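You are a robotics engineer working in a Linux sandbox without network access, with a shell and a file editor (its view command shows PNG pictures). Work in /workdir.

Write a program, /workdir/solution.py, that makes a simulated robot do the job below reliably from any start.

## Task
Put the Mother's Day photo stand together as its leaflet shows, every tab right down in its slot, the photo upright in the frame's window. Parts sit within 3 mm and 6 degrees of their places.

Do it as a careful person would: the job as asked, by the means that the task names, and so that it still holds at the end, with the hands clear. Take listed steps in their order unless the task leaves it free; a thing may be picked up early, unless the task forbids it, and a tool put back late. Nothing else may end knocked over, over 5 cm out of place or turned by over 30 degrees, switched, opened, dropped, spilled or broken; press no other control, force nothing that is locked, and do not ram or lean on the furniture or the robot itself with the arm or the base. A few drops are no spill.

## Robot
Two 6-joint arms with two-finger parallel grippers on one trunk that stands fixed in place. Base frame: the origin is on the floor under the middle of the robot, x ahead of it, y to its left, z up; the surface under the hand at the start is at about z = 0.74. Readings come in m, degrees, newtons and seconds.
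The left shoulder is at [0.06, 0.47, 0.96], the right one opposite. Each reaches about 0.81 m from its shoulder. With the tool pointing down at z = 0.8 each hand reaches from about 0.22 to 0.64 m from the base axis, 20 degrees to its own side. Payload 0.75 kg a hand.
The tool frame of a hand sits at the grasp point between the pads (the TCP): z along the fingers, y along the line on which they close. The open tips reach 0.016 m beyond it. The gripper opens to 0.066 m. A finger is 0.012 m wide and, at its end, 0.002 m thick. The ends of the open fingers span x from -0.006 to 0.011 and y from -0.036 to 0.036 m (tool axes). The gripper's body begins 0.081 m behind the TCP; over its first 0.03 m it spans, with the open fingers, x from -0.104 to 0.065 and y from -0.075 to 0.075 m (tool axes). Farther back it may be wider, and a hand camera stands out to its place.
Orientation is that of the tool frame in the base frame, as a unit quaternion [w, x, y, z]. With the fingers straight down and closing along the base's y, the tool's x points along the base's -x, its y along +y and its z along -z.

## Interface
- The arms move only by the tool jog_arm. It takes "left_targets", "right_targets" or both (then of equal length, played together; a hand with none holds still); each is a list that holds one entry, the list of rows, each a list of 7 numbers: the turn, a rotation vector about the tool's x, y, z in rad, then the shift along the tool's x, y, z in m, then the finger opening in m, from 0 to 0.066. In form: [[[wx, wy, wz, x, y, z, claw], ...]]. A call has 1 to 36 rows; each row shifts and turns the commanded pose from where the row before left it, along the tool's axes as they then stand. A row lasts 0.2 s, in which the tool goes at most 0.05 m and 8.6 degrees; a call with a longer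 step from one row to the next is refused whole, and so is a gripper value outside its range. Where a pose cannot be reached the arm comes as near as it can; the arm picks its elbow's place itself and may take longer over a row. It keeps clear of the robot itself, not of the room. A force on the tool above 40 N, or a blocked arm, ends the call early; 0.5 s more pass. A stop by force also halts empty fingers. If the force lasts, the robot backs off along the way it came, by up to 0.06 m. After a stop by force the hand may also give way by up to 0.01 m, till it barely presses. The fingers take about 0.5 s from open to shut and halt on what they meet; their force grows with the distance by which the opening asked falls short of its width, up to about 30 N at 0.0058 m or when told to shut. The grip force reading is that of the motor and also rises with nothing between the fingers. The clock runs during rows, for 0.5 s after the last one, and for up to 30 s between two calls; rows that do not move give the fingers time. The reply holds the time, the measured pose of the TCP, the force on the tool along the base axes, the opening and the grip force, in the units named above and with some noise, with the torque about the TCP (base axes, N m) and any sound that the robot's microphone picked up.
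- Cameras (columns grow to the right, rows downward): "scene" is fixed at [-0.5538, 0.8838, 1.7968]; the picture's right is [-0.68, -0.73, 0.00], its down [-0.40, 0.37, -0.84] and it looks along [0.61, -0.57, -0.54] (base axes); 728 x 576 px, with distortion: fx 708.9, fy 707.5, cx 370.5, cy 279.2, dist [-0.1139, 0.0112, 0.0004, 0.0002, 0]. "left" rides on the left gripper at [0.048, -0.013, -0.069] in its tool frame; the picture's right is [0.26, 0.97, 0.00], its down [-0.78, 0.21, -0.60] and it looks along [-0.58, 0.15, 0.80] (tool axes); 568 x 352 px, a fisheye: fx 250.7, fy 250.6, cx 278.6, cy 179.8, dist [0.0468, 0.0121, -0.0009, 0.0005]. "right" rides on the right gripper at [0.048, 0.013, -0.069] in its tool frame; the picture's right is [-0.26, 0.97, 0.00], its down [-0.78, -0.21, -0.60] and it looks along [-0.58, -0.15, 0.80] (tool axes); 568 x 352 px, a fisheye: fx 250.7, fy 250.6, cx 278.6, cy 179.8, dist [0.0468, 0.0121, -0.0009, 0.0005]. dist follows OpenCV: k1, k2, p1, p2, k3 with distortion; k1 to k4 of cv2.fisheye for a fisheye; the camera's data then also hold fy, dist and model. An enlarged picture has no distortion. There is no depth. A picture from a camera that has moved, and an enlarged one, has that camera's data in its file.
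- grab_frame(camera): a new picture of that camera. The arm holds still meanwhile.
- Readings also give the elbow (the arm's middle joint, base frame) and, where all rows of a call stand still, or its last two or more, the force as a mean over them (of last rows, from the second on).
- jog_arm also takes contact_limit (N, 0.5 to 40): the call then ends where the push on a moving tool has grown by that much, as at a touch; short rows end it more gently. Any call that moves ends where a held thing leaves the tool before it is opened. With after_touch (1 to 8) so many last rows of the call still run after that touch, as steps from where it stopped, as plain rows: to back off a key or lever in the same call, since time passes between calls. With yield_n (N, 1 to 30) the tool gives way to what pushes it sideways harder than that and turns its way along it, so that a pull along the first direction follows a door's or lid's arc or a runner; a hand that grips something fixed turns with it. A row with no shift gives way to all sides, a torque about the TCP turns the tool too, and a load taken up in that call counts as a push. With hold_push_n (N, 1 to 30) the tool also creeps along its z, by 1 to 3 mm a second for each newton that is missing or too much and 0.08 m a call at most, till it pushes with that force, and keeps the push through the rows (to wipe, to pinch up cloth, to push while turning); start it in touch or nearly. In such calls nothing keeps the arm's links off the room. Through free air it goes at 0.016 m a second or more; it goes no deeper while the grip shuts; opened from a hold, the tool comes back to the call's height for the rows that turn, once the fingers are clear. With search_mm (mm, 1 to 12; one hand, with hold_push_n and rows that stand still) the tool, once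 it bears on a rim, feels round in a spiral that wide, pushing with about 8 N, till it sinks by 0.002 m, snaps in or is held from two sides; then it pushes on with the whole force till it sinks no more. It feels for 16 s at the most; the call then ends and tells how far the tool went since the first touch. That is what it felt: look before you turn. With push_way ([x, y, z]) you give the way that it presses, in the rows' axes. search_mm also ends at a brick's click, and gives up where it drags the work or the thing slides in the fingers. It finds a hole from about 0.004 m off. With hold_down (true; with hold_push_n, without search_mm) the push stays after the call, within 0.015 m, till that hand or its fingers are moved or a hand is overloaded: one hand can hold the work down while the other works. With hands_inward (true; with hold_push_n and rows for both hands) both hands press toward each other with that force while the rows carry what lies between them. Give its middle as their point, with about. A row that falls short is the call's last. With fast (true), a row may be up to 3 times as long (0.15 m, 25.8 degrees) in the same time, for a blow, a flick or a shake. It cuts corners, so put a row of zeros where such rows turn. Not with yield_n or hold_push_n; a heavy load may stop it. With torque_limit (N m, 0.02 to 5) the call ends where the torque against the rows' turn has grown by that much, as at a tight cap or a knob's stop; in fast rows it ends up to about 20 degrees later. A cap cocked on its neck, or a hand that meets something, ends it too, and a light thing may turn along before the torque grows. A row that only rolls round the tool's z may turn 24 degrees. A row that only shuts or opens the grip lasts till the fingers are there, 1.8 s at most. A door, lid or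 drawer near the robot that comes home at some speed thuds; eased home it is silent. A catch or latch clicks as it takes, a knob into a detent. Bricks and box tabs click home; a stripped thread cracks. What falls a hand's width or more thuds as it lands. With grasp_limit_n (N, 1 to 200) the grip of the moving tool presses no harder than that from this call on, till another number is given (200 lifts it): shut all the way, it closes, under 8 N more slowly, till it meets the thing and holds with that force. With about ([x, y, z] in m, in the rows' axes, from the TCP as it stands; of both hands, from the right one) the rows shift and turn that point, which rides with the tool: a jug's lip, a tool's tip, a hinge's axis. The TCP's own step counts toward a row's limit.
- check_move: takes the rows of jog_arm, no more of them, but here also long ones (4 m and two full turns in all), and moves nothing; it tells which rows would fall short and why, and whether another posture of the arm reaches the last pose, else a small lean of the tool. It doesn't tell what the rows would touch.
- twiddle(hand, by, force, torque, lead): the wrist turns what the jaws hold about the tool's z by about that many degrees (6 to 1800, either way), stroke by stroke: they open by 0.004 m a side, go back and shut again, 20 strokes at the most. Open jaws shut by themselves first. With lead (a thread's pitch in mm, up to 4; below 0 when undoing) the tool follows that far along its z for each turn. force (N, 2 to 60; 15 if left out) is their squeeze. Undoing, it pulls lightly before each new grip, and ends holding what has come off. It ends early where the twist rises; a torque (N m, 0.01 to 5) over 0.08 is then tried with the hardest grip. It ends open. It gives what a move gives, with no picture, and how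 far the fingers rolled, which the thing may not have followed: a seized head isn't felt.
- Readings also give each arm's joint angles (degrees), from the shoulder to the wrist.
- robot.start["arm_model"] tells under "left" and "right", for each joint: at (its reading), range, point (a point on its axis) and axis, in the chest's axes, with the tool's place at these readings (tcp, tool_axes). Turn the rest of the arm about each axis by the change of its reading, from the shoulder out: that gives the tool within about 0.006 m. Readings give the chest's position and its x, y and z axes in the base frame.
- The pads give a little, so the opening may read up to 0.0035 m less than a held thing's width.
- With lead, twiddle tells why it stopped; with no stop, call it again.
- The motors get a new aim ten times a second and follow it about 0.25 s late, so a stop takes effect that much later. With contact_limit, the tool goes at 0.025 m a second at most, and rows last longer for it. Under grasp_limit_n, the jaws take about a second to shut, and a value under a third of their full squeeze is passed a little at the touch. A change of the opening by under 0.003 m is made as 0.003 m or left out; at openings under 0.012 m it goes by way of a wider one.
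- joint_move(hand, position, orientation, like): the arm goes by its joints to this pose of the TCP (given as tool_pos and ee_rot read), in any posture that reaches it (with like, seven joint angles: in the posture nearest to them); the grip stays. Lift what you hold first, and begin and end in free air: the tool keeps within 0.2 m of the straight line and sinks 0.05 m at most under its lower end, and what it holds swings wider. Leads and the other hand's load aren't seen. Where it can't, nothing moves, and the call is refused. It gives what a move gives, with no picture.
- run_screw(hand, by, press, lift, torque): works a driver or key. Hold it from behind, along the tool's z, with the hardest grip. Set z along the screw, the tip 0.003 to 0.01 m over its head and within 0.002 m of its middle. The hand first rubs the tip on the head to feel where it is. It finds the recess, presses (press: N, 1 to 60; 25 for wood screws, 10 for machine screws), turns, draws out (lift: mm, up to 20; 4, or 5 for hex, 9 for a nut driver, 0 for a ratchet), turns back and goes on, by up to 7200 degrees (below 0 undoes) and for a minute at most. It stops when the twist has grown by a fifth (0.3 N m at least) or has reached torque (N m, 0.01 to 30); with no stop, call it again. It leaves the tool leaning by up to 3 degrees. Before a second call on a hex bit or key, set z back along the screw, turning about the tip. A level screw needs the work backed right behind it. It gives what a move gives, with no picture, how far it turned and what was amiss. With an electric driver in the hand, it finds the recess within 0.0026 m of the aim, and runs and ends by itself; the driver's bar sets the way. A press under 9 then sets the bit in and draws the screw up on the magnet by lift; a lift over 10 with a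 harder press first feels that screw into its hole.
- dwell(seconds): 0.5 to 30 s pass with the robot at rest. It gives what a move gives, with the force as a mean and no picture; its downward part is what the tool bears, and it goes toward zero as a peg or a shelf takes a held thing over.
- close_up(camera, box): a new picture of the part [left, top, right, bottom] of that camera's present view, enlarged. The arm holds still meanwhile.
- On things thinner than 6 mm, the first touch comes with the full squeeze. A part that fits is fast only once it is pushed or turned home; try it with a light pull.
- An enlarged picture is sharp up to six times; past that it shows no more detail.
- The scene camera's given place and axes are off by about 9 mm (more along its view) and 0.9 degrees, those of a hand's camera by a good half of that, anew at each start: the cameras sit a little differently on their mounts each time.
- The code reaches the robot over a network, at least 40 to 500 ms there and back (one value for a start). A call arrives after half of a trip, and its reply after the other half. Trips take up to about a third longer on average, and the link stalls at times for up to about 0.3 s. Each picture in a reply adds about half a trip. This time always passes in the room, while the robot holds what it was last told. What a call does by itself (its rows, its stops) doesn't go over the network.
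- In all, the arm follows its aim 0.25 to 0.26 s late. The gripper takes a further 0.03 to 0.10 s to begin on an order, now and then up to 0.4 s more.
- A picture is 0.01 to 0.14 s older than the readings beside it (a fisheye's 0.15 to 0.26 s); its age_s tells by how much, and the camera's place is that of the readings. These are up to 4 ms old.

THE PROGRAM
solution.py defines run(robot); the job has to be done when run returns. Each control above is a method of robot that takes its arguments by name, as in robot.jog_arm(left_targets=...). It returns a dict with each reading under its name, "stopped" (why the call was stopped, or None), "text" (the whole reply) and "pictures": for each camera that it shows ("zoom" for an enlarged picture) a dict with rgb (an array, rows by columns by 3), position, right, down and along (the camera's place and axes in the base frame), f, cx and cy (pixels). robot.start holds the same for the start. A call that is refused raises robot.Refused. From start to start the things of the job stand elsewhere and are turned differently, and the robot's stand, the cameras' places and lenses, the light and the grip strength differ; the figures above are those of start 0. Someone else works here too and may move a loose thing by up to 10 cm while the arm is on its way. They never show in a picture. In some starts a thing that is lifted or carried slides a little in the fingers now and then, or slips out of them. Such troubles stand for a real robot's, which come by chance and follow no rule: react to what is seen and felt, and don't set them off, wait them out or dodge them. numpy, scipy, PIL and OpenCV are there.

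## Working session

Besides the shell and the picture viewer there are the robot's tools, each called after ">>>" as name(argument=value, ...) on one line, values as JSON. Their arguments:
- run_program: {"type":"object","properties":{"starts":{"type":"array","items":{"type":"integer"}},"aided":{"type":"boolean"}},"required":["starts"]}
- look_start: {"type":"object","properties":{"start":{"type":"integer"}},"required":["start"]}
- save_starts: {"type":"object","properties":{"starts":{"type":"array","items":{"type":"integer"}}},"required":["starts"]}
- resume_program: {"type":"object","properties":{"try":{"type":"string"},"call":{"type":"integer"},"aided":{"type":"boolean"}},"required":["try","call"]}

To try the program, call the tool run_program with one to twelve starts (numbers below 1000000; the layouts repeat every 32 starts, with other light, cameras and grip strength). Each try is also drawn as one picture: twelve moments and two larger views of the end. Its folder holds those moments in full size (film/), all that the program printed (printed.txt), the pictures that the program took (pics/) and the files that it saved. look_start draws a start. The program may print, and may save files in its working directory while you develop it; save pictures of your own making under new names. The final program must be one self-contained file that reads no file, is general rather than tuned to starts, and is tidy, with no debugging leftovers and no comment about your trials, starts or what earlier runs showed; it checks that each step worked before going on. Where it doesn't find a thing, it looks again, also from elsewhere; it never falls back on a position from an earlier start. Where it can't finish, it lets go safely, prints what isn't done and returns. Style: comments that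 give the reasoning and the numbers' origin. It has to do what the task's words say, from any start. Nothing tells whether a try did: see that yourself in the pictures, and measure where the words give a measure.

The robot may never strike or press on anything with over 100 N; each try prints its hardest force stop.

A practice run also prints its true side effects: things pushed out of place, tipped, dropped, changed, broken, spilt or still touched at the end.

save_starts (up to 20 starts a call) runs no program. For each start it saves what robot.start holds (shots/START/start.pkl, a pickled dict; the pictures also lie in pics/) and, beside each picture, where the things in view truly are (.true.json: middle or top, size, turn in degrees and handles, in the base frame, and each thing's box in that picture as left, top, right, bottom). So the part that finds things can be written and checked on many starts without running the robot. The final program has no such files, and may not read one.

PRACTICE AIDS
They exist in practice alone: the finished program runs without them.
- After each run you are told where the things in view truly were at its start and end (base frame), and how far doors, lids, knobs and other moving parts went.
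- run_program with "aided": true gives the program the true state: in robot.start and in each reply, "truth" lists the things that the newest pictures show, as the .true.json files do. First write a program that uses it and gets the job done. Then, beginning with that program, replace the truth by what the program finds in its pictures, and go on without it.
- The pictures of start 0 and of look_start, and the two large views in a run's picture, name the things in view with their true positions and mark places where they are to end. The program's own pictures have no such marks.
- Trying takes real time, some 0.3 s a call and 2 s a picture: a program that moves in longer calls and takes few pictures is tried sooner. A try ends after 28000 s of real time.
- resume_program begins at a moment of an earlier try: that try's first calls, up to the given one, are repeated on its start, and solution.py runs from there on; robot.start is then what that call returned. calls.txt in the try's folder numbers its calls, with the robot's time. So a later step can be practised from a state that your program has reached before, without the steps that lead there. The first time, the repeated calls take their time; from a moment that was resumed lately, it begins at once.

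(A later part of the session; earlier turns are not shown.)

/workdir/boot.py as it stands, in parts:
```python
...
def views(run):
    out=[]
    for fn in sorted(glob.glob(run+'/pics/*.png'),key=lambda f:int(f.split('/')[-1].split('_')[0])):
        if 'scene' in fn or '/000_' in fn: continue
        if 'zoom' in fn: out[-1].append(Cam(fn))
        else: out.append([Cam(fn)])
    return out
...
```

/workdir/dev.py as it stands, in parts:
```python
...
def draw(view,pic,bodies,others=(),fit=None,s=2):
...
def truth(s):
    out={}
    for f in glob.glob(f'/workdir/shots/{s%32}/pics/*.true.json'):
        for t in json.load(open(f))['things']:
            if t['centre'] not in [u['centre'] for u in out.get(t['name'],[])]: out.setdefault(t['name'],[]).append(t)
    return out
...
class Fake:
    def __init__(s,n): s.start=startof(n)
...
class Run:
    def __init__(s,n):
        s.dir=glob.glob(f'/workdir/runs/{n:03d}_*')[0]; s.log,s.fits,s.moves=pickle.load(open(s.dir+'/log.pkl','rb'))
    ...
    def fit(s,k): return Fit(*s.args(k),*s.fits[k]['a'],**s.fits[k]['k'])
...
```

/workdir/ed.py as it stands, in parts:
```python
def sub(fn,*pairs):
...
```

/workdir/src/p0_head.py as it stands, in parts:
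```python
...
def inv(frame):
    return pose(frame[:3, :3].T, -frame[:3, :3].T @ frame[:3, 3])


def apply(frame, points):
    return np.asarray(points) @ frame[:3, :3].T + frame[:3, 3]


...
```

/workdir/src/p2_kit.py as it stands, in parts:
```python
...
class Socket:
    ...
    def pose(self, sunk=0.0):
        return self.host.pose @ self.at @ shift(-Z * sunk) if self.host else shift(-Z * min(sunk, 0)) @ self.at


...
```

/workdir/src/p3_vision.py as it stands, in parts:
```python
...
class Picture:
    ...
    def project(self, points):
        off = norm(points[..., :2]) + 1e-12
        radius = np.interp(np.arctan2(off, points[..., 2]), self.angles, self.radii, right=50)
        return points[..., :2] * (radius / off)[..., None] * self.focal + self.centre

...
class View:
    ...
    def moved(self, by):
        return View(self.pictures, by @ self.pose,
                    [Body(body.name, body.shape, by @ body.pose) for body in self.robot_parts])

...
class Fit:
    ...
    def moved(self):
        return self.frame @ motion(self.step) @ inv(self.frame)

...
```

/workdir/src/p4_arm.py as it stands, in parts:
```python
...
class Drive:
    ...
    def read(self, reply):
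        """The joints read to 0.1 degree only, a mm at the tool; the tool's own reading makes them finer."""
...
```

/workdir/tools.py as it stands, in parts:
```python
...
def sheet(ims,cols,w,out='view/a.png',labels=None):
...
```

```bash
cd /workdir && cat src/p6_bench.py src/p7_job.py src/z_dev.py
```

```text
# ---------------------------------------------------------------- looking

PARKED = np.array([0, -25, 115, 0, 70, 0]) * DEG  # drawn in and high up, beside the mat

# Places (x, y) that each hand looks at in turn. The first ones have many edges round them.
SURVEY = {'left': [(0, 60), (-40, 200), (-60, 0), (70, 130), (-140, 120), (70, 20), (-130, 300), (-20, -60)],
          'right': [(0, -100), (-50, -230), (-60, -20), (70, -130), (-140, -150), (40, -360), (-130, -370), (-20, 50)]}


class Bench:
    """What is known of the table, the parts and the arms, and the ways of looking at them."""

    def __init__(self, robot):
        self.robot, self.parts, self.random = robot, kit(), np.random.default_rng(0)
        self.base = self.parts[0]
        self.place_robot(np.eye(4))

    def place_robot(self, board):
        self.arms = [Arm(self.robot, side, board) for side in ('left', 'right')]
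        self.room = ROOM + [Body('deck', DECK, inv(board))]

    def other(self, arm):
        return self.arms[arm is self.arms[0]]

    def things(self, *without):
        """All that stands still."""
        held = [arm.held for arm in self.arms]
        return BOARD + self.room + [part for part in self.parts if part.known and part not in (*held, *without)]

    def obstacles(self, arm, *without):
        other = self.other(arm)
        return self.things(*without) + other.loaded(other.joints)

    def go(self, arm, postures, more=()):
        """Takes the first of the postures that has room and a free way to it."""
        obstacles = self.obstacles(arm) + list(more)
        roomy = (joints for joints in postures
                 if clearance(arm.loaded(joints), obstacles, 0.1) > arm.caution(joints))
        for joints in itertools.islice(roomy, 8):
            stops = route(arm, joints, obstacles)
            if stops:
                return arm.travel(stops)
        raise Trouble(f'the {arm.side} arm has no free way')

    def go_to(self, arm, tool):
        stops = route(arm, arm.reach(tool), self.obstacles(arm))
        if not stops:
            raise Trouble(f'the {arm.side} arm has no free way')
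        arm.travel(stops)

    def park(self, arm):
        if sweep(arm.joints, PARKED) > 0.05:
            self.go(arm, [PARKED])

    def find_room(self):
        """Finds the board and the leaflet, to a few cm, with the scene camera."""
        data = self.robot.start['pictures']['scene']
        for _ in range(3):
            view = View([Picture(data)], camera_pose(data), self.arms[0].bodies() + self.arms[1].bodies() + self.room[-1:])
            seen = find_board(view, self.parts)
            if seen:
                board = view.pose @ inv(seen.pose)  # any tilt in this is the camera's
                self.place_robot(pose(rot(rotvec(board) * Z), apply(board, Z * MAT_TOP * MM) * (1, 1, 0)))
                self.room += find_leaflet([seen], self.things())
                return
            data = self.robot.grab_frame(camera='scene')['pictures']['scene']
        raise Trouble('the board was not found')

    def look(self, arm, points=None):
        """A view from a hand's camera, with a close-up of the points if there are any. The camera finds its own
        pose from the board's edges, and the arm's calibration learns from that."""
        wide = Picture(self.robot.grab_frame(camera=arm.side)['pictures'][arm.side])
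        view = View([wide], arm.true.camera(arm.joints), self.robot_parts(arm))
        view.balance(self.things())
        # The base slides when parts are put in, so it is a landmark only for the first, uncertain looks.
        for landmarks in [BOARD + [self.base]] * (len(arm.true.sights) < 4) + [BOARD]:
            fit = self.find_camera(view, landmarks, 2 * arm.true.doubt(arm.joints))
            if fit:
                arm.true.learn(arm.joints, view.pose, fit.info)
                break
        view.robot_parts = self.robot_parts(arm)
        if points is not None:
            view.pictures += self.close_up(arm, view, points).pictures
        return view

    def close_up(self, arm, view, points):
        """A new, enlarged view of the points, from where the arm has taken a wide one."""
        wide, pictures = view.pictures[0], []
        box = wide.box_round(apply(inv(view.pose), points))
        if box:
            pictures = [Picture(self.robot.close_up(camera=arm.side, box=box)['pictures']['zoom'])]
            pictures[0].tint = wide.tint
        return View(pictures, view.pose, self.robot_parts(arm))

    def robot_parts(self, arm):
        """What the arm's camera may see of the robot."""
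        return arm.bodies()[:4] + self.other(arm).bodies()

    def scenery(self):
        return self.things() + [arm.held for arm in self.arms if arm.held]

    def find_camera(self, view, landmarks, doubt):
        fit = Fit([view], landmarks, self.scenery(), view.pose, doubt, rules=True)
        if fit.share < 0.55:
            return None
        view.pose = inv(fit.moved) @ view.pose
        return fit

    def survey(self):
        """Looks the table over with both hands, in the postures about which their calibration knows least."""
        views = [self.look(arm) for arm in self.arms]
        unseen = [Body('loose parts', ROOM[0].shape, shift(Z * 0.09))]  # a rose on end is that high
        for arm in self.arms:
            self.park(self.other(arm))
            for x, y in SURVEY[arm.side]:
                places = viewpoints(arm, spot(x, y, MAT_TOP)[:3, 3], (0.2, 0.36), (45, 90), self.random, 60)
                postures = [self.random.choice(postures) for _, postures in places]
                self.go(arm, sorted(postures, key=lambda joints: -np.linalg.det(arm.true.doubt(joints))), unseen)
                views.append(self.look(arm))
        return views

    def move(self, part, by):
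        """Notes that a part has moved, and with it all that sits in it."""
        part.put(by @ part.pose)
        for guest in self.parts:
            if guest.socket and guest.socket.host is part:
                self.move(guest, by)

    def measure(self, part, views, doubt, about=(0, 0, 0)):
        """Fits the part's pose to the views, from a guess with this doubt about this point of it. Tells whether
        the part was seen there."""
        if len(part.kind.turns) > 2:  # a round part's spin doesn't show
            doubt[2, 2] = 1e-8
        fit = Fit(views, [part], self.scenery(), part.pose @ shift(about), doubt, spacing=5)
        if fit.share > 0.5:
            self.move(part, fit.moved)
        return fit.share > 0.5

    def watch(self, arm, part, socket, more):
        """Brings the arm's camera to where it sees most of the part's lower end and of the socket: across the
        other hand's line of sight, and along the way in which the part has the most play."""
        holder, mouth = self.other(arm), socket.pose()
        target, own = socket.pose(-0.01)[:3, 3], holder.true.camera(holder.joints)[:3, 3]
        end = part.shape.dots[part.shape.dots[:, 2] < 0.012]
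        end = end[::len(end) // 20 + 1]
        points, bodies, rated = (apply(part.pose, end), apply(mouth, end * (1, 1, 0))), self.scenery() + holder.bodies(), []
        for place, postures in viewpoints(arm, target, (0.13, 0.36), (8, 50), self.random, 200):
            line = unit(place - target)
            shown = np.mean([np.sqrt(in_sight(place, some, bodies).mean()) for some in points])
            blind = norm((line @ mouth[:3, :2]) / part.kind.play) * part.kind.play.min()
            merit = 3 * shown + 0.7 * norm(np.cross(unit(own - target), line)) - blind ** 2 - 2 * norm(place - target)
            rated += [(merit - 0.3 * sweep(joints, arm.joints), joints) for joints in postures]
        self.go(arm, [joints for _, joints in sorted(rated, key=lambda pair: -pair[0])], more)


# ---------------------------------------------------------------- the job

class Carry:
    """Does one leg of a plan."""

    def __init__(self, bench, part, leg):
        self.bench, self.part, self.leg = bench, part, leg
        self.arm, self.watcher, self.socket, self.kind = leg.arm, bench.other(leg.arm), leg.socket, part.kind
        self.turn = leg.end.turn @ inv(leg.start.turn)
        self.view = None  # the watcher's

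    def pick(self):
        bench, part, arm, start, grip = self.bench, self.part, self.arm, self.leg.start, self.leg.grip
        bench.park(self.watcher)
        arm.drive.set_fingers(start.opening)
        bench.go_to(arm, shift(start.away) @ part.pose @ start.turn @ grip.tool)
        bench.measure(part, [bench.look(arm)], spread(1, 0.3 if part.racked else 1.5))
        tool = part.pose @ start.turn @ grip.tool
        for share in (0.7, 0.4, 0):
            arm.glide(shift(start.away * share) @ tool)
            note('pick', share, step_of(inv(shift(start.away * share) @ tool) @ arm.tool) / UNITS)  #D
        arm.drive.set_fingers(0, self.kind.squeeze)
        note('shut', arm.drive.width / MM, grip.width / MM, step_of(inv(tool) @ arm.tool) / UNITS)  #D
        if not -4 * MM < arm.drive.width - grip.width < 2 * MM:
            raise Trouble(f'the {part.name} is not between the fingers')
        arm.held, arm.hold, part.racked, part.socket = part, inv(arm.tool) @ part.pose, False, None
        arm.glide(shift(Z * self.kind.rise) @ arm.tool, step=0.004)
        note('lifted', arm.drive.width / MM, (arm.tool - tool)[:3, 3] / MM)  #D

    def aim(self, sunk, aside=0.0):
        """The tool's pose that has the part so deep in the socket."""
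        return shift(-X * aside) @ self.socket.pose(sunk) @ self.turn @ inv(self.arm.hold)

    def miss(self):
        """The part's turn and shift from where it is about to go in."""
        if self.arm.held:
            self.part.put(self.arm.tool @ self.arm.hold)
        return step_of(inv(self.socket.pose() @ self.turn) @ self.part.pose)

    def sight(self):
        """Measures the part and what it goes into, with both hands' cameras."""
        bench, part, arm, host = self.bench, self.part, self.arm, self.socket.host
        self.miss()
        points = np.r_[apply(part.pose, part.shape.corners.clip(None, (1, 1, 0.05))),
                       self.socket.pose()[:3, 3] + np.r_[np.eye(3), -np.eye(3)] * 0.025]
        side = bench.close_up(self.watcher, self.view, points) if self.view else bench.look(self.watcher, points)
        self.view, views = self.view or side, [side, bench.look(arm)]
        bench.measure(bench.base, views, level_spread(1.5, 3))
        for view in views:
            bench.find_camera(view, BOARD + [bench.base], spread(0.1, 0.5))
        if host not in (None, bench.base):
            bench.measure(host, views, spread(1, 0.6))
        seen = bench.measure(part, views, spread(3, 2), self.kind.middle)
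        if arm.held:
            arm.hold = inv(arm.tool) @ part.pose
        note('seen', seen, self.miss() / UNITS)  #D
        return seen

    def peck(self):
        arm = self.arm
        arm.glide(self.aim(-0.005), step=0.002)
        near = self.miss()  #D
        arm.glide(self.aim(0.005), step=0.0015, learn=False)
        note('near', near[3:] / MM, 'peck', self.miss() / UNITS, arm.drive.force)  #D
        if self.miss()[5] < -1.8 * MM:
            return True
        arm.glide(self.aim(-0.011), step=0.004)
        return False

    def put(self):
        bench, part, arm, socket, kind = self.bench, self.part, self.arm, self.socket, self.kind
        bench.go_to(arm, self.aim(-0.025, 2 * kind.aside))
        arm.glide(self.aim(-0.012, kind.aside / 2), step=0.004)
        note('hover', self.miss() / UNITS)  #D
        self.miss()
        ahead = [body for tool in (shift(self.leg.end.away) @ self.aim(kind.carry), self.aim(kind.carry))
                 for body in arm.bodies(arm.reach(tool))]
        bench.watch(self.watcher, part, socket, ahead)
        for _ in range(6):
            self.sight()
            if any(self.peck() for _ in range(3)):
                break
        else:
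            raise Trouble(f'the {part.name} does not go in')
        arm.glide(self.aim(kind.carry + 0.004), step=0.003, learn=False)
        note('sunk', self.miss() / UNITS, arm.drive.force)  #D
        self.sight()
        arm.drive.set_fingers(self.leg.end.opening)
        arm.held, part.socket = None, socket
        arm.glide(shift(self.leg.end.away) @ arm.tool, step=0.004)
        part.put(socket.pose(kind.depth) @ self.turn)
        self.sight()


class Job(Bench):

    def mount(self, part):
        obstacles = self.things(part)
        plan = Plan(part, stops_for(part, self.parts, obstacles), self.arms, obstacles)
        note('PLAN', part.name, plan.cost, [(leg.arm.side, leg.grip.width, leg.grip.tool[:3, 2]) for leg in plan.legs])  #D
        for leg in plan.legs:
            carry = Carry(self, part, leg)
            carry.pick()
            carry.put()


def run(robot):
    job = Job(robot)
    job.find_room()
    job.survey()
    use_truth(job)  #D
    for part in job.parts[1:]:
        checkpoint(job)  #D
        job.mount(part)

# ---- development wrapper
import pickle, time, os, traceback
np.set_printoptions(precision=2, suppress=True, linewidth=200)
UNITS = np.r_[[DEG] * 3, [MM] * 3]
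NOTES, LOG, STATE = [], [], {'pic': 0}
def note(*a):
    NOTES.append(f'[{len(LOG)}] ' + ' '.join(f'{x:.2f}' if isinstance(x, float) else str(x) for x in a))
class Rec:
    def __init__(s, robot): s.r, s.start, s.Refused = robot, robot.start, robot.Refused; s.see(robot.start)
    def see(s, r):
        for t in r.get('truth') or []:
            l = STATE.setdefault('truth', {}).setdefault(t['name'], [])
            if all(norm(np.subtract(t['centre'], u['centre'])) > .005 for u in l): l.append(t)
    def __getattr__(s, n):
        def f(**k):
            t0 = time.time(); r = getattr(s.r, n)(**k); o = dict(r); s.see(r); o['wall'] = time.time() - t0
            o['pictures'] = {c: {a: b for a, b in v.items() if a != 'rgb'} for c, v in (r.get('pictures') or {}).items()}
            LOG.append((n, k, o))
            for v in (r.get('pictures') or {}).values(): v['id'] = len(LOG)
            return r
        return f
_pi = Picture.__init__
def _pinit(s, data): _pi(s, data); s.id = data.get('id', 0)
Picture.__init__ = _pinit
FITS = []
def _named(bodies): return [(b.name, SHAPES.index(b.shape), b.pose.copy()) for b in bodies]
SHAPES = [b.shape for b in BOARD + ROOM + kit()] + [LEAFLET, DECK, FINGER_END, FINGER_ROOT, PALM, FORE_LINK, UPPER_LINK]
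_fi = Fit.__init__
def _finit(s, views, targets, others, frame, prior, *a, **k):
    rec = dict(call=len(LOG), views=[([(p.id, p.tint) for p in v.pictures], v.pose.copy(), _named(v.robot_parts)) for v in views],
               targets=_named(targets), others=_named([b for b in others if b not in targets]), frame=frame.copy(), prior=prior, a=a, k=k)
    _fi(s, views, targets, others, frame, prior, *a, **k)
    rec.update(share=s.share, count=s.count, step=s.step); FITS.append(rec)
    if targets[0] is BOARD[0]: note(f'   fit{len(FITS)-1} cam', s.share, s.count, s.step / UNITS)
    elif targets[0].name != 'leaflet': note(f'   fit{len(FITS)-1}', targets[0].name, s.share, s.count, s.step / UNITS)
Fit.__init__ = _finit
MOVES = []
_fo = Drive.follow
def _follow(s, path, learn=True):
    q0 = s.joints; _fo(s, path, learn); MOVES.append(dict(call=len(LOG), side=s.side, learn=learn, q0=q0, path=np.array(path), q=s.joints, ways=s.ways, lags=s.lags.copy()))
Drive.follow = _follow
def use_truth(job):
    T = STATE.get('truth')
    if not T: return
    O = np.array(T['pocket frame'][0]['centre']) * [1, 1, 0] - [.085, .265, 0]; by = {p.name: p for p in job.parts}
    for n, l in {'little sun hat': ['hat'], 'matchbox planter': ['planter'], 'short paper rose': ['left short rose', 'right short rose'], 'tall paper rose': ['tall rose']}.items():
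        for m, t in zip(l, T.get(n, [])[-len(l):]):
            kind = by[m].kind; y = t['yaw'] * DEG
            R = rot(Z * (y - np.pi / 2)) @ rot(Y * t['tilt'] * DEG) if 'rose' in n else rot(Z * (y + np.pi / 2)) @ rot(Y * t['tilt'] * DEG * (t['tilt'] > 60)) if kind is PLANTER else np.eye(3)
            by[m].put(pose(R, np.array(t['centre']) - O - R @ kind.middle)); by[m].known = True
def _shared(): return [STATE['robot']] + SHAPES + BOARD + ROOM + [p.kind for p in kit()]
def checkpoint(job):
    sh = _shared()
    class P(pickle.Pickler):
        def persistent_id(s, o):
            if isinstance(o, type) and globals().get(o.__name__) is o: return o.__name__
            return next((i for i, x in enumerate(sh) if x is o), None)
    with open(f'state{len(LOG) + STATE.get("base", 0)}.pkl', 'wb') as f: P(f).dump(job)
    note('checkpoint', time.process_time())
_run = run
def run(robot):
    pickle.dump(robot.start, open('start.pkl', 'wb')); STATE['robot'] = Rec(robot); t0 = time.time()
    try: _run(STATE['robot'])
    except Exception: note(traceback.format_exc()); print(traceback.format_exc()[-120:])
    finally:
        open('notes.txt', 'w').write('\n'.join(NOTES) + '\n'); pickle.dump((LOG, FITS, MOVES), open('log.pkl', 'wb'))
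        print(len(LOG), 'calls', int(time.time() - t0), 's, cpu', int(time.process_time()))
```

```bash
cd /workdir && cat build.py ld.py dev.py v.py n.sh ed.py q.py t2.py src/x1.py; ls runs
```

```text
import glob,sys,re
s=''.join(open(f).read() for f in sorted(glob.glob('/workdir/src/p[0-9]*.py')))
if 'final' in sys.argv: s=''.join(l for l in s.splitlines(True) if not l.rstrip().endswith('#D'))
else:
    s+=open('/workdir/src/z_dev.py').read()
    for f in sys.argv[1:]: s+=open(f).read()
compile(s,'solution.py','exec'); open('/workdir/solution.py','w').write(s); print(s.count('\n'),'lines')
import glob
for f in sorted(glob.glob('/workdir/src/p[0-9]*.py'))+['/workdir/dev.py']: exec(compile(open(f).read(),f,'exec'))
from tools import *
import time,os
np.set_printoptions(precision=2,suppress=True,linewidth=170)
def loadpic(fn):
    j=json.load(open(fn[:-3]+'json')); j['rgb']=cv2.imread(fn)[...,::-1]; return j
def campose(j): return pose(Rotation.from_matrix(np.c_[j['right'],j['down'],j['along']]).as_matrix(),j['position'])
def picgroups(run):
    out=[]
    for fn in sorted(glob.glob(run+'/pics/*.png'),key=lambda f:int(f.split('/')[-1].split('_')[0])):
        if 'scene' in fn or '/000_' in fn: continue
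        if 'zoom' in fn: out[-1][1].append(loadpic(fn))
        else: out.append((fn.split('_')[-1][:-4],[loadpic(fn)]))
    return out
def draw(view,pic,bodies,others=(),fit=None,s=2):
    im=cv2.resize(pic.rgb[...,::-1].astype(np.uint8),None,fx=s,fy=s,interpolation=cv2.INTER_CUBIC)
    if fit is None:
        e=Edges(view,pic,bodies,others,2,3)
        for p in e.start: cv2.circle(im,tuple(((p+.5)*s*16-8).astype(int).tolist()),10,(255,0,255),-1,cv2.LINE_AA,4)
    else:
      for e in fit.edges:
        if e.picture is pic:
            for p,h in zip(e.start+fit.slopes(e)[0][:,None]*e.across,e.hit): cv2.circle(im,tuple(((p+.5)*s*16-8).astype(int).tolist()),12*s,(255,80,0) if h else (0,0,255),-1,cv2.LINE_AA,4)
    return im
def ortho(view,o,u,v,ur,vr,ppm,grid=10,gain=1):
    a,b=np.meshgrid(np.arange(ur[0]*ppm,ur[1]*ppm)/ppm,np.arange(vr[1]*ppm,vr[0]*ppm,-1)/ppm)
    P=apply(inv(view.pose),(np.array(o)+a[...,None]*np.array(u)+b[...,None]*np.array(v))/1000); out=np.zeros(a.shape+(3,),np.uint8)
    for c in view.pictures:
        p=c.project(P); m=c.shows(p,1); out[m]=((c.sample(p)[...,::-1]/255)**(1/gain)*255)[m]
    if grid:
        ov=out.copy()
        for g in range(-1000,1000,grid):
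            cv2.line(ov,(int((g-ur[0])*ppm),0),(int((g-ur[0])*ppm),9999),(255,0,255),1); cv2.line(ov,(0,int((vr[1]-g)*ppm)),(9999,int((vr[1]-g)*ppm)),(255,0,255),1)
        out=cv2.addWeighted(out,.7,ov,.3,0)
        for g in range(-1000,1000,grid):
            for col,w in (((0,0,0),2),((0,255,255),1)):
                cv2.putText(out,str(g),(int((g-ur[0])*ppm)-8,10),0,.35,col,w); cv2.putText(out,str(g),(0,int((vr[1]-g)*ppm)+4),0,.35,col,w)
    return out
def truth(s):
    out={}
    for f in glob.glob(f'/workdir/shots/{s%32}/pics/*.true.json'):
        for t in json.load(open(f))['things']:
            if t['centre'] not in [u['centre'] for u in out.get(t['name'],[])]: out.setdefault(t['name'],[]).append(t)
    return out
def origin(s): return np.array(truth(s)['pocket frame'][0]['centre'])*[1,1,0]-[.085,.265,0]
def startof(s): return pickle.load(open(f'/workdir/shots/{s}/start.pkl','rb'))
class Fake:
    def __init__(s,n): s.start=startof(n)
def truepose(t,kind,O):
    c=np.array(t['centre'])-O; y=t['yaw']*DEG
    if kind in(SHORT_ROSE,TALL_ROSE): R=rot(Z*(y-np.pi/2))@rot(Y*t['tilt']*DEG)
    elif kind is PLANTER: R=rot(Z*(y+np.pi/2))@rot(Y*t['tilt']*DEG*(t['tilt']>60))
    else: R=np.eye(3)
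    return pose(R,c-R@kind.middle)
def why(pl,place,n=12):
    """list IK-feasible entries at a place with the limiting pair"""
    pl.rc=getattr(pl,'rc',None) if hasattr(pl,'rc') else np.stack([pl.reach_costs(a) for a in pl.arms],-1); c=pl.rc[place]; out=[]
    for i in np.argsort(c.ravel())[:n]:
        t,g,a=np.unravel_index(i,c.shape)
        if not np.isfinite(c[t,g,a]): break
        T=pl.tools[place,t,g]; gr=pl.kind.grips[g]; arm=pl.arms[a]; q=arm.true.joints(T)
        m=min((clearance([b],[o]),b.name,o.name) for b in arm.bodies(q,gr.width+.006) for o in pl.obstacles[place]+[Body('part',pl.kind.shape,pl.places[place]@pl.kind.turns[t])])
        out.append(f"  {arm.side[0]} g{g} w{gr.width*1000:.0f} z{T[:3,2]} x{T[:3,0]} c{c[t,g,a]:.1f} {m[0]*1000:.1f} {m[1]}/{m[2]}")
    print('\n'.join(out))
NAMES={'little sun hat':['hat'],'matchbox planter':['planter'],'short paper rose':['left short rose','right short rose'],'tall paper rose':['tall rose']}
def truekit(s):
    P=kit(); by={p.name:p for p in P}; t=truth(s)
    for n,l in NAMES.items():
        for m,u in zip(l,t[n]): by[m].put(truepose(u,by[m].kind,origin(s)))
    return P
def paint_tones(v,pic,bodies,step=2):
    px=pic.grid(step); paint=v.cast(pic,px,bodies)[1].reshape(px.shape[:2])*pic.shows(px); T=tone(pic.sample(px)); out={}
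    for n,i in PAINT.items():
        m=cv2.erode(np.uint8(paint==i),np.ones((3,3)))>0
        if i and m.sum()>5: out[n]=T[m]
    return out
SHAPES=[b.shape for b in BOARD+ROOM+kit()]+[LEAFLET,DECK,FINGER_END,FINGER_ROOT,PALM,FORE_LINK,UPPER_LINK]
UNITS=np.r_[[DEG]*3,[MM]*3]
class Run:
    def __init__(s,n):
        s.dir=glob.glob(f'/workdir/runs/{n:03d}_*')[0]; s.log,s.fits,s.moves=pickle.load(open(s.dir+'/log.pkl','rb'))
    def pic(s,i,tint=None):
        fs=[f for f in sorted(glob.glob(s.dir+'/pics/*.png'),key=lambda f:int(f.split('/')[-1].split('_')[0]))]
        ids=[k+1 for k,l in enumerate(s.log) if l[2]['pictures']]; f=[fs[len(fs)-len(ids)+ids.index(i)]] if i in ids else []
        if not f: return None
        d=dict(list(s.log[i-1][2]['pictures'].values())[0]); d['rgb']=cv2.imread(f[0])[...,::-1]; p=Picture(d); p.id=i
        if tint is not None: p.tint=tint
        return p
    def args(s,k):
        f=s.fits[k]; B=lambda l:[Body(n,SHAPES[i],T) for n,i,T in l]
        views=[View([p for p in (s.pic(*x) for x in ps) if p],T,B(rp)) for ps,T,rp in f['views']]
        return views,B(f['targets']),B(f['others']),f['frame'],f['prior']
    def fit(s,k): return Fit(*s.args(k),*s.fits[k]['a'],**s.fits[k]['k'])
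    def show(s,k,zoom=False):
        f=s.fit(k); print(k,round(f.share,2),f.count,f.step/UNITS)
        return [draw(v,p,None,fit=f) for v in f.views for p in v.pictures if not(zoom and p.model)]
def loadstate(fn,robot=None):
    sh=[robot]+SHAPES+BOARD+ROOM+[p.kind for p in kit()]
    class U(pickle.Unpickler):
        def persistent_load(s,i): return globals()[i] if isinstance(i,str) else sh[i]
    return U(open(fn,'rb')).load()
def worst(bodies,obst): return sorted((round(clearance([b],[o],.05)*1000,1),b.name,o.name) for b in bodies for o in obst)[:3]
def partortho(r,k,vi,o,u,v,ur,vr,ppm,grid=5,gain=1.5):
    f=r.fit(k); w=f.views[vi].moved(inv(f.moved@f.targets[0].pose)); return ortho(w,o,u,v,ur,vr,ppm,grid,gain)
exec(open('ld.py').read())
import sys
r=Run(int(sys.argv[1])); ims=[]
for a in sys.argv[2:]:
    ims+=[r.pic(int(a[1:])).rgb[...,::-1].astype(np.uint8)] if a[0]=='p' else r.show(int(a.rstrip('z')),a[-1]=='z')
c=int(os.environ.get('C',min(len(ims),3))); sheet(ims,c,int(os.environ.get('W',1700))//c)
#!/bin/bash
# n.sh RUN START [grep -v pattern]: compact notes
cat /workdir/runs/$(printf %03d $1)_*start$2/notes.txt | grep -vE "${3:-^$}" | sed 's/  */ /g;s/\[ /[/g;s/ \]/]/g;s/\b0\././g;s/array//g'
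def sub(fn,*pairs):
    fn=fn if '.' in fn else __import__('glob').glob(f'/workdir/src/{fn}*.py')[0]; s=open(fn).read()
    for a,b in zip(pairs[::2],pairs[1::2]):
        if isinstance(a,tuple):
            i=s.index(a[0]); j=s.index(a[1],i+1) if a[1] else len(s); s=s[:i]+b+s[j:]
        else:
            assert a in s,(fn,a); s=s.replace(a,b)
    open(fn,'w').write(s)
exec(open('ld.py').read())
def data(run,side,ra,rs):
    d=glob.glob(f'runs/{run}')[0]; L=pickle.load(open(d+'/log.pkl','rb'))[0]
    class R: start=pickle.load(open(d+'/start.pkl','rb'))
    dr=Drive(R,side); C=dr.command; out=[]
    for n,k,o in L:
        if side+'_targets' in k:
            rows=np.array(k[side+'_targets'][0]); 
            for r in rows: C=C@motion(np.r_[(r[:3]/ra).round()*ra,(r[3:6]/rs).round()*rs])
            q0=dr.joints; dr.read(o); out.append((C,dr.joints,dr.joints-q0,len(rows)))
    return out
exec(open('ld.py').read())
import sys
NAMES={'little sun hat':['hat'],'matchbox planter':['planter'],'short paper rose':['left short rose','right short rose'],'tall paper rose':['tall rose']}
def desc(p,part):
    out=[]
    for l in p.legs:
        T=l.socket.pose()@l.end.turn@l.grip.tool; out.append(f"{l.arm.side[0]}{np.degrees(np.arccos(-T[2,2])):.0f}/{l.grip.width*1000:.0f}")
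    return f"{part.name.split()[-1][:3]}:{'>'.join(out)}({p.cost:.1f})"
for s in map(int,sys.argv[1:]) if sys.argv[1:] else range(32):
    r=Fake(s); O=origin(s); arms=[Arm(r,h,shift(O)) for h in('left','right')]; P=kit(); by={p.name:p for p in P}; t=truth(s)
    for n,l in NAMES.items():
        for m,u in zip(l,t[n]): by[m].put(truepose(u,by[m].kind,O))
    fixed=BOARD+ROOM+[Body('deck',DECK,shift(-O)),Body('leaflet',LEAFLET,spot(165,0,740))]
    out=[];t0=time.time()
    for p in P[1:]:
        ob=fixed+[q for q in P if q is not p]; pl=Plan(p,stops_for(p,P,ob),arms,ob); out.append(desc(pl,p))
        if os.environ.get("W")==p.name:
            for i in map(int,os.environ["PL"].split()): print("place",i); why(pl,i,int(os.environ.get("N",10)))
        p.put(p.home.pose(p.kind.depth))
    print(s,O[:2]*1000,' '.join(out),f'{time.time()-t0:.0f}s',flush=True)

def _run(robot):
    job = Job(robot); job.find_room(); L, R = job.arms; d = L.drive; out = []
    grip = min(FRAME.grips, key=lambda g: norm(g.tool[:3, 2] - [0, -.707, -.707]) + g.cost / 100 - g.tool[2, 0] / 10)
    T = spot(-60, 55, 800) @ grip.tool
    L.travel([L.joints, L.reach(shift(Z * .03) @ T)])
    for z in (.015, 0, .015, 0): L.glide(shift(Z * z) @ T, step=.003)
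    def centre(): return d.joints - d.lag_terms(d.joints, np.zeros(6)) @ d.lags
    def cmd(name, offs):
        q0, c = d.joints, centre(); c[1] = q0[1] - 0.9 * DEG
        d.send([forward(c + o * DEG) for o in offs]); out.append((name, offs[0], (d.joints - q0) / DEG, (forward(d.joints) - forward(q0))[:3, 3] / MM)); note(*out[-1])
    note(d.joints / DEG, d.lags / DEG)
    E = np.eye(6)
    for j in (0, 2, 3, 4, 5):
        for k in (0.7, 1.1, 1.5, 2.0, 2.5):
            for s in (1, 1, -1, -1):
                cmd(f'pulse{j}', [E[j] * s * k * d.lags[j] / DEG] * 3 + [E[0] * 0])
    def ramp(name, a, n):
        q0, c = d.joints, centre(); c[1] = q0[1] - .35 * DEG
        d.send([forward(c + E[1] * a * DEG * (i + 1) / n) for i in range(n)]); note(name, E[1] * a, (d.joints - q0) / DEG, (forward(d.joints) - forward(q0))[:3, 3] / MM)
    for n in (1, 3, 6, 12, 24):
        for z in (.05, .04): L.glide(shift(Z * z) @ T, step=.004)
        for i in range(8): ramp(f'ramp{n}', .6, n)
002_start1
004_start2
005_start2
006_start2
007_start7
008_start25
009_start0
009_start11
009_start6
010_start0
010_start11
011_start0
011_start11
012_start0
012_start11
013_start0
014_start1
014_start12
014_start2
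014_start7
015_start7
016_start7
017_start7
```

```bash
cd /workdir && ls runs/014_start1 runs/014_start1/film; cat tools.py; ./n.sh 14 1 'fit' | head -90
```

```text
runs/014_start1:
calls.txt
film
film.png
log.pkl
notes.txt
pics
printed.txt
solution.py
start.pkl
state104.pkl
state129.pkl
state154.pkl
state183.pkl
state51.pkl
state77.pkl

runs/014_start1/film:
00_0s.png
01_34s.png
02_58s.png
03_91s.png
04_119s.png
05_155s.png
06_184s.png
07_239s.png
08_284s.png
09_356s.png
10_422s.png
11_510s.png
import cv2,glob,json,numpy as np,pickle
def sheet(ims,cols,w,out='view/a.png',labels=None):
    t=[]
    for i,im in enumerate(ims):
        lab=labels[i] if labels else None
        if isinstance(im,str): lab=lab or im.split('/')[-1][:-4]; im=cv2.imread(im)
        im=cv2.resize(im,(w,int(im.shape[0]*w/im.shape[1])),interpolation=cv2.INTER_AREA if w<im.shape[1] else cv2.INTER_CUBIC)
        if lab: cv2.putText(im,str(lab),(3,14),0,.5,(0,0,0),3); cv2.putText(im,str(lab),(3,14),0,.5,(0,255,255),1)
        t.append(im)
    h=max(i.shape[0] for i in t); o=np.zeros((h*((len(t)+cols-1)//cols),w*min(cols,len(t)),3),np.uint8)
    for i,im in enumerate(t): o[i//cols*h:i//cols*h+im.shape[0],i%cols*w:i%cols*w+w]=im
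    cv2.imwrite(out,o)
[51] checkpoint 4.30
[51] PLAN strut 2.21 [('right', .0067, ([.87, . , -.5]))]
[56] pick .70 [.05 1.14 .68 9.76 -.53 -3.3]
[57] pick .40 [.02 .14 -.11 -.85 -.13 .66]
[58] pick 0 [.14 .12 -.08 -.63 -.09 .37]
[59] shut 5.70 6.70 [.15 .2 -.11 .06 .1 .55]
[60] lifted 5.70 [1.46 -.35 36.55]
[63] hover [-.08 -.31 -.13 3.4 -.01 13.89]
[68] seen True [-.1 -1.02 -.28 4.65 -.6 13.78]
[70] near [-1.76 .54 2.32] peck [-.31 -. .19 .1 -.96 -5.55] [-.7 -2.2 1.6]
[71] sunk [.21 -.36 -.08 2.24 .93 -12.76] [-2.2 -4.9 2.6]
[73] seen True [1.46 1.1 .7 1.36 -.05 -13.9]
[77] seen True [-.06 -.37 -.16 1.34 -.41 -13.71]
[77] checkpoint 6.44
[77] PLAN frame .52 [('left', .0105, ([. , -.71, -.71]))]
[84] pick .70 [.32 .87 .5 5.67 -.56 -3.21]
[85] pick .40 [-.17 -.09 .38 .64 .09 .3]
[86] pick 0 [-.1 -.07 .17 1.19 .61 -.23]
[87] shut 9.20 10.50 [-.02 . -.03 .98 .44 -.]
[88] lifted 9.20 [1.09 -.55 40.1]
[90] hover [.21 -.59 .22 .28 1.64 14.18]
[95] seen True [.36 -.57 .01 .49 .59 11.6]
[97] near [.5 -.83 6.77] peck [-.28 .11 .1 -.04 -1.76 -4.17] [.1 1. 1.9]
[98] sunk [-.46 .07 -.01 .07 -2.93 -12.59] [.5 .5 5.6]
[100] seen True [-.03 .1 .04 .12 -.91 -12.6]
[104] seen True [.05 .05 .02 .12 -.89 -12.69]
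[104] checkpoint 8.24
[104] PLAN photo .43 [('left', .0024, ([. , -.71, -.71]))]
[110] pick .70 [.02 .11 .16 1.39 -.92 .72]
[111] pick .40 [-.09 .02 .44 .6 -.05 -.07]
[112] pick 0 [.24 .02 -.04 .91 .38 .08]
[113] shut 1.10 2.40 [.2 .02 .12 .62 .38 .5]
[114] lifted 1.10 [.38 -.13 115.48]
[116] hover [.26 -.08 -.17 .47 1.17 12.59]
[120] seen True [.42 -.07 -.34 .39 2.07 12.06]
[122] near [.62 -1.18 7.28] peck [-.23 -.09 .16 .48 -.63 -6.2] [8.7 -4.7 .9]
[123] sunk [-.05 .39 .1 .44 -1.13 -97.6] [1.8 -.6 2.3]
[125] seen True [-.13 .12 .1 .05 -.59 -97.64]
[129] seen False [. . . -. -. -136.]
[129] checkpoint 9.86
[129] PLAN heart crest .39 [('left', .006, ([. , -.71, -.71]))]
[134] pick .70 [-.16 .23 .15 1.39 -.35 1.37]
[135] pick .40 [.32 -.07 .15 .7 -1.12 -.28]
[136] pick 0 [-.04 .02 .11 .26 .16 .68]
[137] shut 5.10 6.00 [-.02 -.05 .26 .33 -.38 .75]
[138] lifted 5.10 [-.14 -.47 32.77]
[140] hover [-.26 -.03 -.24 .4 -.91 13.84]
[145] seen True [-.32 -.11 -.34 .46 -.89 13.36]
[147] near [.33 -.38 2.96] peck [.2 .08 -.22 -.52 -.07 -5.78] [.6 .5 1.1]
[148] sunk [-.14 -.21 -.02 1.17 -.32 -11.16] [1.6 -.2 6.8]
[150] seen True [-.06 -.95 -.21 .1 1.35 -11.41]
[154] seen True [-.04 -.61 -.08 .32 .38 -11.17]
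[154] checkpoint 11.87
[154] PLAN dress form .59 [('right', .0067, ([. , .71, -.71]))]
[160] pick .70 [.1 -.06 -.46 1.95 -.57 -.41]
[161] pick .40 [-.18 -.2 -.16 . .35 -.64]
[162] pick 0 [.48 -.21 .31 -2.03 -2.11 1.29]
[163] shut 5.70 6.70 [.32 -.13 .01 -1.8 -1.21 1.53]
[164] lifted 5.70 [2.17 .5 40.03]
[166] hover [-.07 .01 .15 .7 -1.56 12.64]
[171] seen True [.34 .39 .18 -.64 -.66 12.68]
[173] near [.06 1.04 5.56] peck [.13 -.19 .01 .53 .8 -1.49] [-2.1 -.2 3.2]
[176] near [-.57 .15 4.76] peck [-.02 .03 -.09 .01 -.17 -2.7] [-1.4 -1.2 2.4]
[177] sunk [.35 -.2 -.24 .57 .43 -12.86] [-2. -1.6 3.8]
[179] seen True [.23 -.06 .05 .29 1.05 -12.6]
[183] seen True [.1 -.51 .15 .43 1.24 -13.34]
[183] checkpoint 13.67
[183] PLAN hat 1.00 [('left', .022, ([.79, . , -.61]))]
[189] pick .70 [-.1 -.17 .12 -.89 -.36 .23]
[190] pick .40 [.12 .28 -.08 .13 .35 .65]
[191] pick 0 [.38 .09 -.04 -.16 -1.21 .55]
[192] shut 35.90 22.00 [.38 .18 .06 -.2 -.89 .92]
[192] Traceback (most recent call last):
 File "solution.py", line 1610, in run
 try: _run(STATE['robot'])
 ~~~~^^^^^^^^^^^^^^^^
 File "solution.py", line 1546, in run
 job.mount(part)
 ~~~~~~~~~^^^^^^
 File "solution.py", line 1535, in mount
 carry.pick()
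 ~~~~~~~~~~^^
 File "solution.py", line 1457, in pick
 raise Trouble(f'the {part.name} is not between the fingers')
<run_path>.Trouble: the hat is not between the fingers
```

View /workdir/start0/pics/000_scene.png

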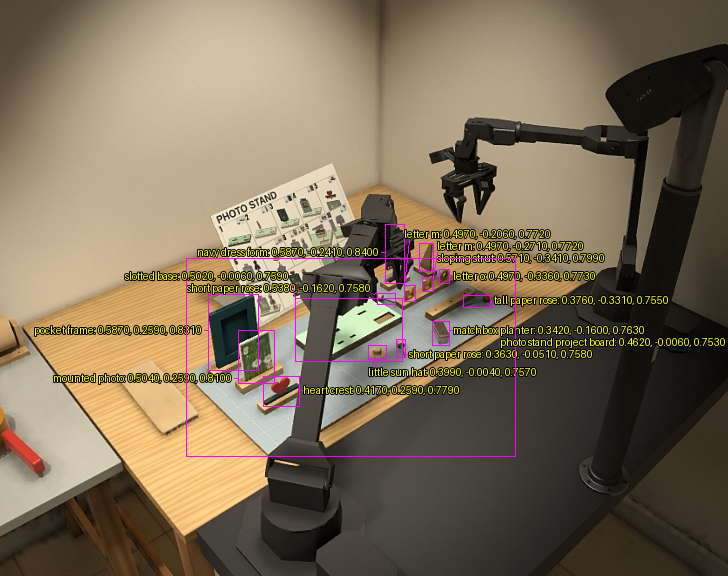

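```bash
cd /workdir && python3 - <<'E'
from ed import sub
sub('dev.py',"""    def __init__(s,n):
        s.dir=glob.glob(f'/workdir/runs/{n:03d}_*')[0];""","""    def __init__(s,n):
        n,_,st=str(n).partition('.'); s.dir=sorted(glob.glob(f'/workdir/runs/{int(n):03d}_*'+('start'+st if st else '')))[0];""")
sub('v.py','Run(int(sys.argv[1]))','Run(sys.argv[1])')
E
./n.sh 14 1 | grep -E '^\[(18[3-9]|19)'; python3 - <<'E'
exec(open('/workdir/ld.py').read())
r=Run('14.1')
for i in (183,184,191): print(r.log[i][0],{k:v for k,v in r.log[i][1].items()} if i==191 else '',r.log[i][2]['text'][:900] if i==191 else '')
E
cat replay.py
```

```text
[183] fit122 cam .72 211 [.01 .01 .06 -.01 -.03 .05]
[183] fit123 base .96 335 [-. -. . -.09 -.1 .]
[183] fit124 cam .91 326 [.01 -.03 .02 .16 .06 .1]
[183] fit125 cam .80 318 [.04 -. . -.06 -.21 -.07]
[183] fit126 dress form .84 324 [.1 -.51 .15 -.37 1.09 -.36]
[183] seen True [.1 -.51 .15 .43 1.24 -13.34]
[183] checkpoint 13.67
[183] PLAN hat 1.00 [('left', .022, ([.79, . , -.61]))]
[188] fit127 cam .41 225 [-.06 -.05 -. .56 .37 .84]
[188] fit128 hat .82 89 [.18 .05 . .29 -1.49 -.86]
[189] pick .70 [-.1 -.17 .12 -.89 -.36 .23]
[190] pick .40 [.12 .28 -.08 .13 .35 .65]
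[191] pick 0 [.38 .09 -.04 -.16 -1.21 .55]
[192] shut 35.90 22.00 [.38 .18 .06 -.2 -.89 .92]
[192] Traceback (most recent call last):
jog_arm  
jog_arm  
jog_arm {'left_targets': [[[0.0, 0.0, 0.0, 0.0, 0.0, 0.0, 0.0], [0.0, 0.0, 0.0, 0.0, 0.0, 0.0, 0.0], [0.0, 0.0, 0.0, 0.0, 0.0, 0.0, 0.0], [0.0, 0.0, 0.0, 0.0, 0.0, 0.0, 0.0]]], 'grasp_limit_n': 14} t: 510.2
left_tool_pos: [0.3381, 0.2055, 0.7756]
left_ee_rot: [0.288, 0.673, 0.575, -0.364]
left_ft_force: [-3.2, 2.0, 3.4]
left_mean force: [-2.78, 1.52, 2.51]
left_torque: [-0.11, 0.07, -0.03]
left_width: 0.0359
left_grip_force: 11.6
left_joint angles: [18.4, 35.3, 0.0, 124.3, 83.0, 55.3, -153.0]
left_elbow: [0.2709, 0.4, 1.17]
right_tool_pos: [0.3554, -0.4706, 1.0696]
right_ee_rot: [0.171, 0.002, 0.985, 0.002]
right_ft_force: [4.4, 0.8, 1.4]
right_mean force: [3.87, 0.23, 1.34]
right_torque: [0.01, -0.11, -0.02]
right_width: 0.0246
right_grip_force: 0.1
right_joint angles: [-0.3, -24.8, 0.0, 114.7, 0.3, 70.5, -0.1]
right_elbow: [-0.0119, -0.4699, 1.2569]
left joints allow a turn about the tool's z of: [20.0, -320.0]
chest position: [-0.0001, 0.0, 0.96]
chest axes: [[1.0, 0.0, 0.0], [0.0, 1.0, 0.0], [0.0, 0.0, 1.0]]
"""replay(run number, hook source): reruns that run's own solution on its logged replies"""
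import glob,pickle,cv2,os,sys,re,json
def replay(n,hook=''):
    d=glob.glob(f'/workdir/runs/{n:03d}_*')[0]; log=pickle.load(open(d+'/log.pkl','rb'))[0]
    fs=sorted(glob.glob(d+'/pics/*.png'),key=lambda f:int(f.split('/')[-1].split('_')[0])); fs=fs[len(fs)-sum(bool(l[2]['pictures']) for l in log):]
    class R:
        Refused=KeyError
        start=pickle.load(open(d+'/start.pkl' if os.path.exists(d+'/start.pkl') else f"/workdir/shots/{d.split('start')[-1]}/start.pkl",'rb'))
        def __getattr__(s,name):
            def f(**k):
                l=log.pop(0); assert l[0]==name,(l[0],name); o=l[2]
                for v in o['pictures'].values(): v['rgb']=cv2.imread(fs.pop(0))[...,::-1]
                return o
            return f
    os.makedirs('/tmp/rp',exist_ok=True); os.chdir('/tmp/rp'); g={'__name__':'sol'}
    exec(compile(open(d+'/solution.py').read()+'\n'+hook,d+'/solution.py','exec'),g); g['run'](R()); os.chdir('/workdir'); return g
```

View /workdir/runs/014_start1/film.png

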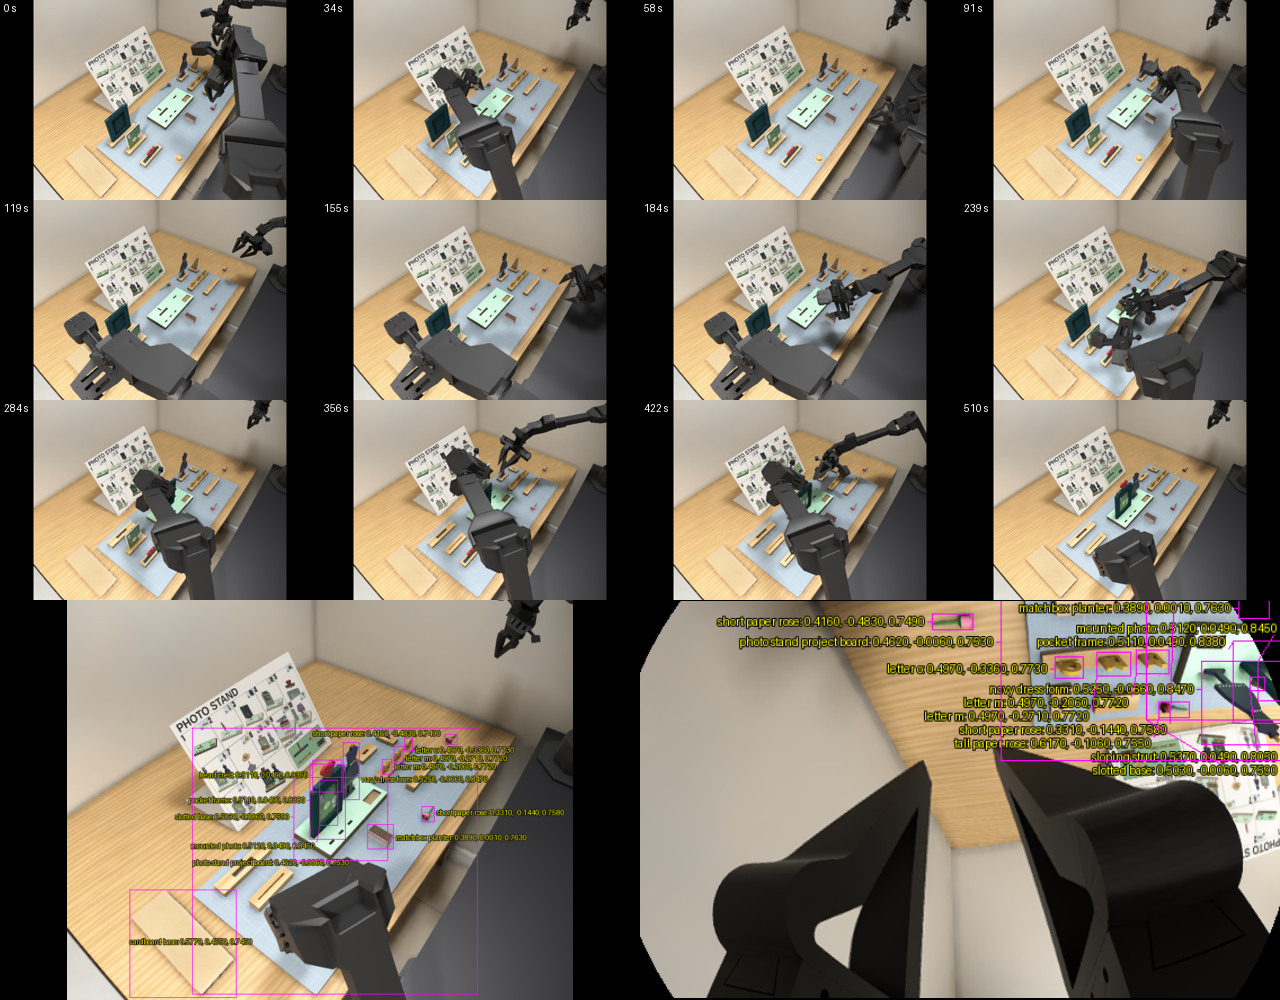

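```bash
cd /workdir && python3 - <<'E'
exec(open('/workdir/ld.py').read())
r=Run('14.1')
f=r.fit(128)
v=f.views[0]; p=v.pictures[0]
c=p.project(apply(inv(v.pose),f.targets[0].pose[:3,3])).astype(int)
im=p.rgb[...,::-1].astype(np.uint8)
a=cv2.resize(im[c[1]-45:c[1]+45,c[0]-55:c[0]+55],None,fx=7,fy=7,interpolation=cv2.INTER_CUBIC)
b=draw(v,p,None,fit=f,s=7)[(c[1]-45)*7:(c[1]+45)*7,(c[0]-55)*7:(c[0]+55)*7]
sheet([im,a,b],3,600)
print(f.targets[0].pose, f.moved@f.targets[0].pose*1000)
print(truth(1)['little sun hat'], truth(3)['little sun hat'])
E
```

```text
[[ 1.    0.    0.   -0.18]
 [ 0.    1.    0.    0.21]
 [ 0.    0.    1.    0.75]
 [ 0.    0.    0.    1.  ]] [[1000.      0.      0.79 -183.71]
 [   0.   1000.     -3.1   203.51]
 [  -0.79    3.1   999.99  748.14]
 [   0.      0.      0.   1000.  ]]
[{'name': 'little sun hat', 'centre': [0.318, 0.199, 0.757], 'size': [0.043, 0.043, 0.016], 'yaw': 50.0, 'tilt': 0, 'foot_top_z': [0.749, 0.765], 'box': [404, 444, 434, 471]}] [{'name': 'little sun hat', 'centre': [0.284, 0.183, 0.755], 'size': [0.043, 0.043, 0.016], 'yaw': -175.0, 'tilt': 20, 'foot_top_z': [0.739, 0.77], 'box': [346, 395, 364, 411]}]
```

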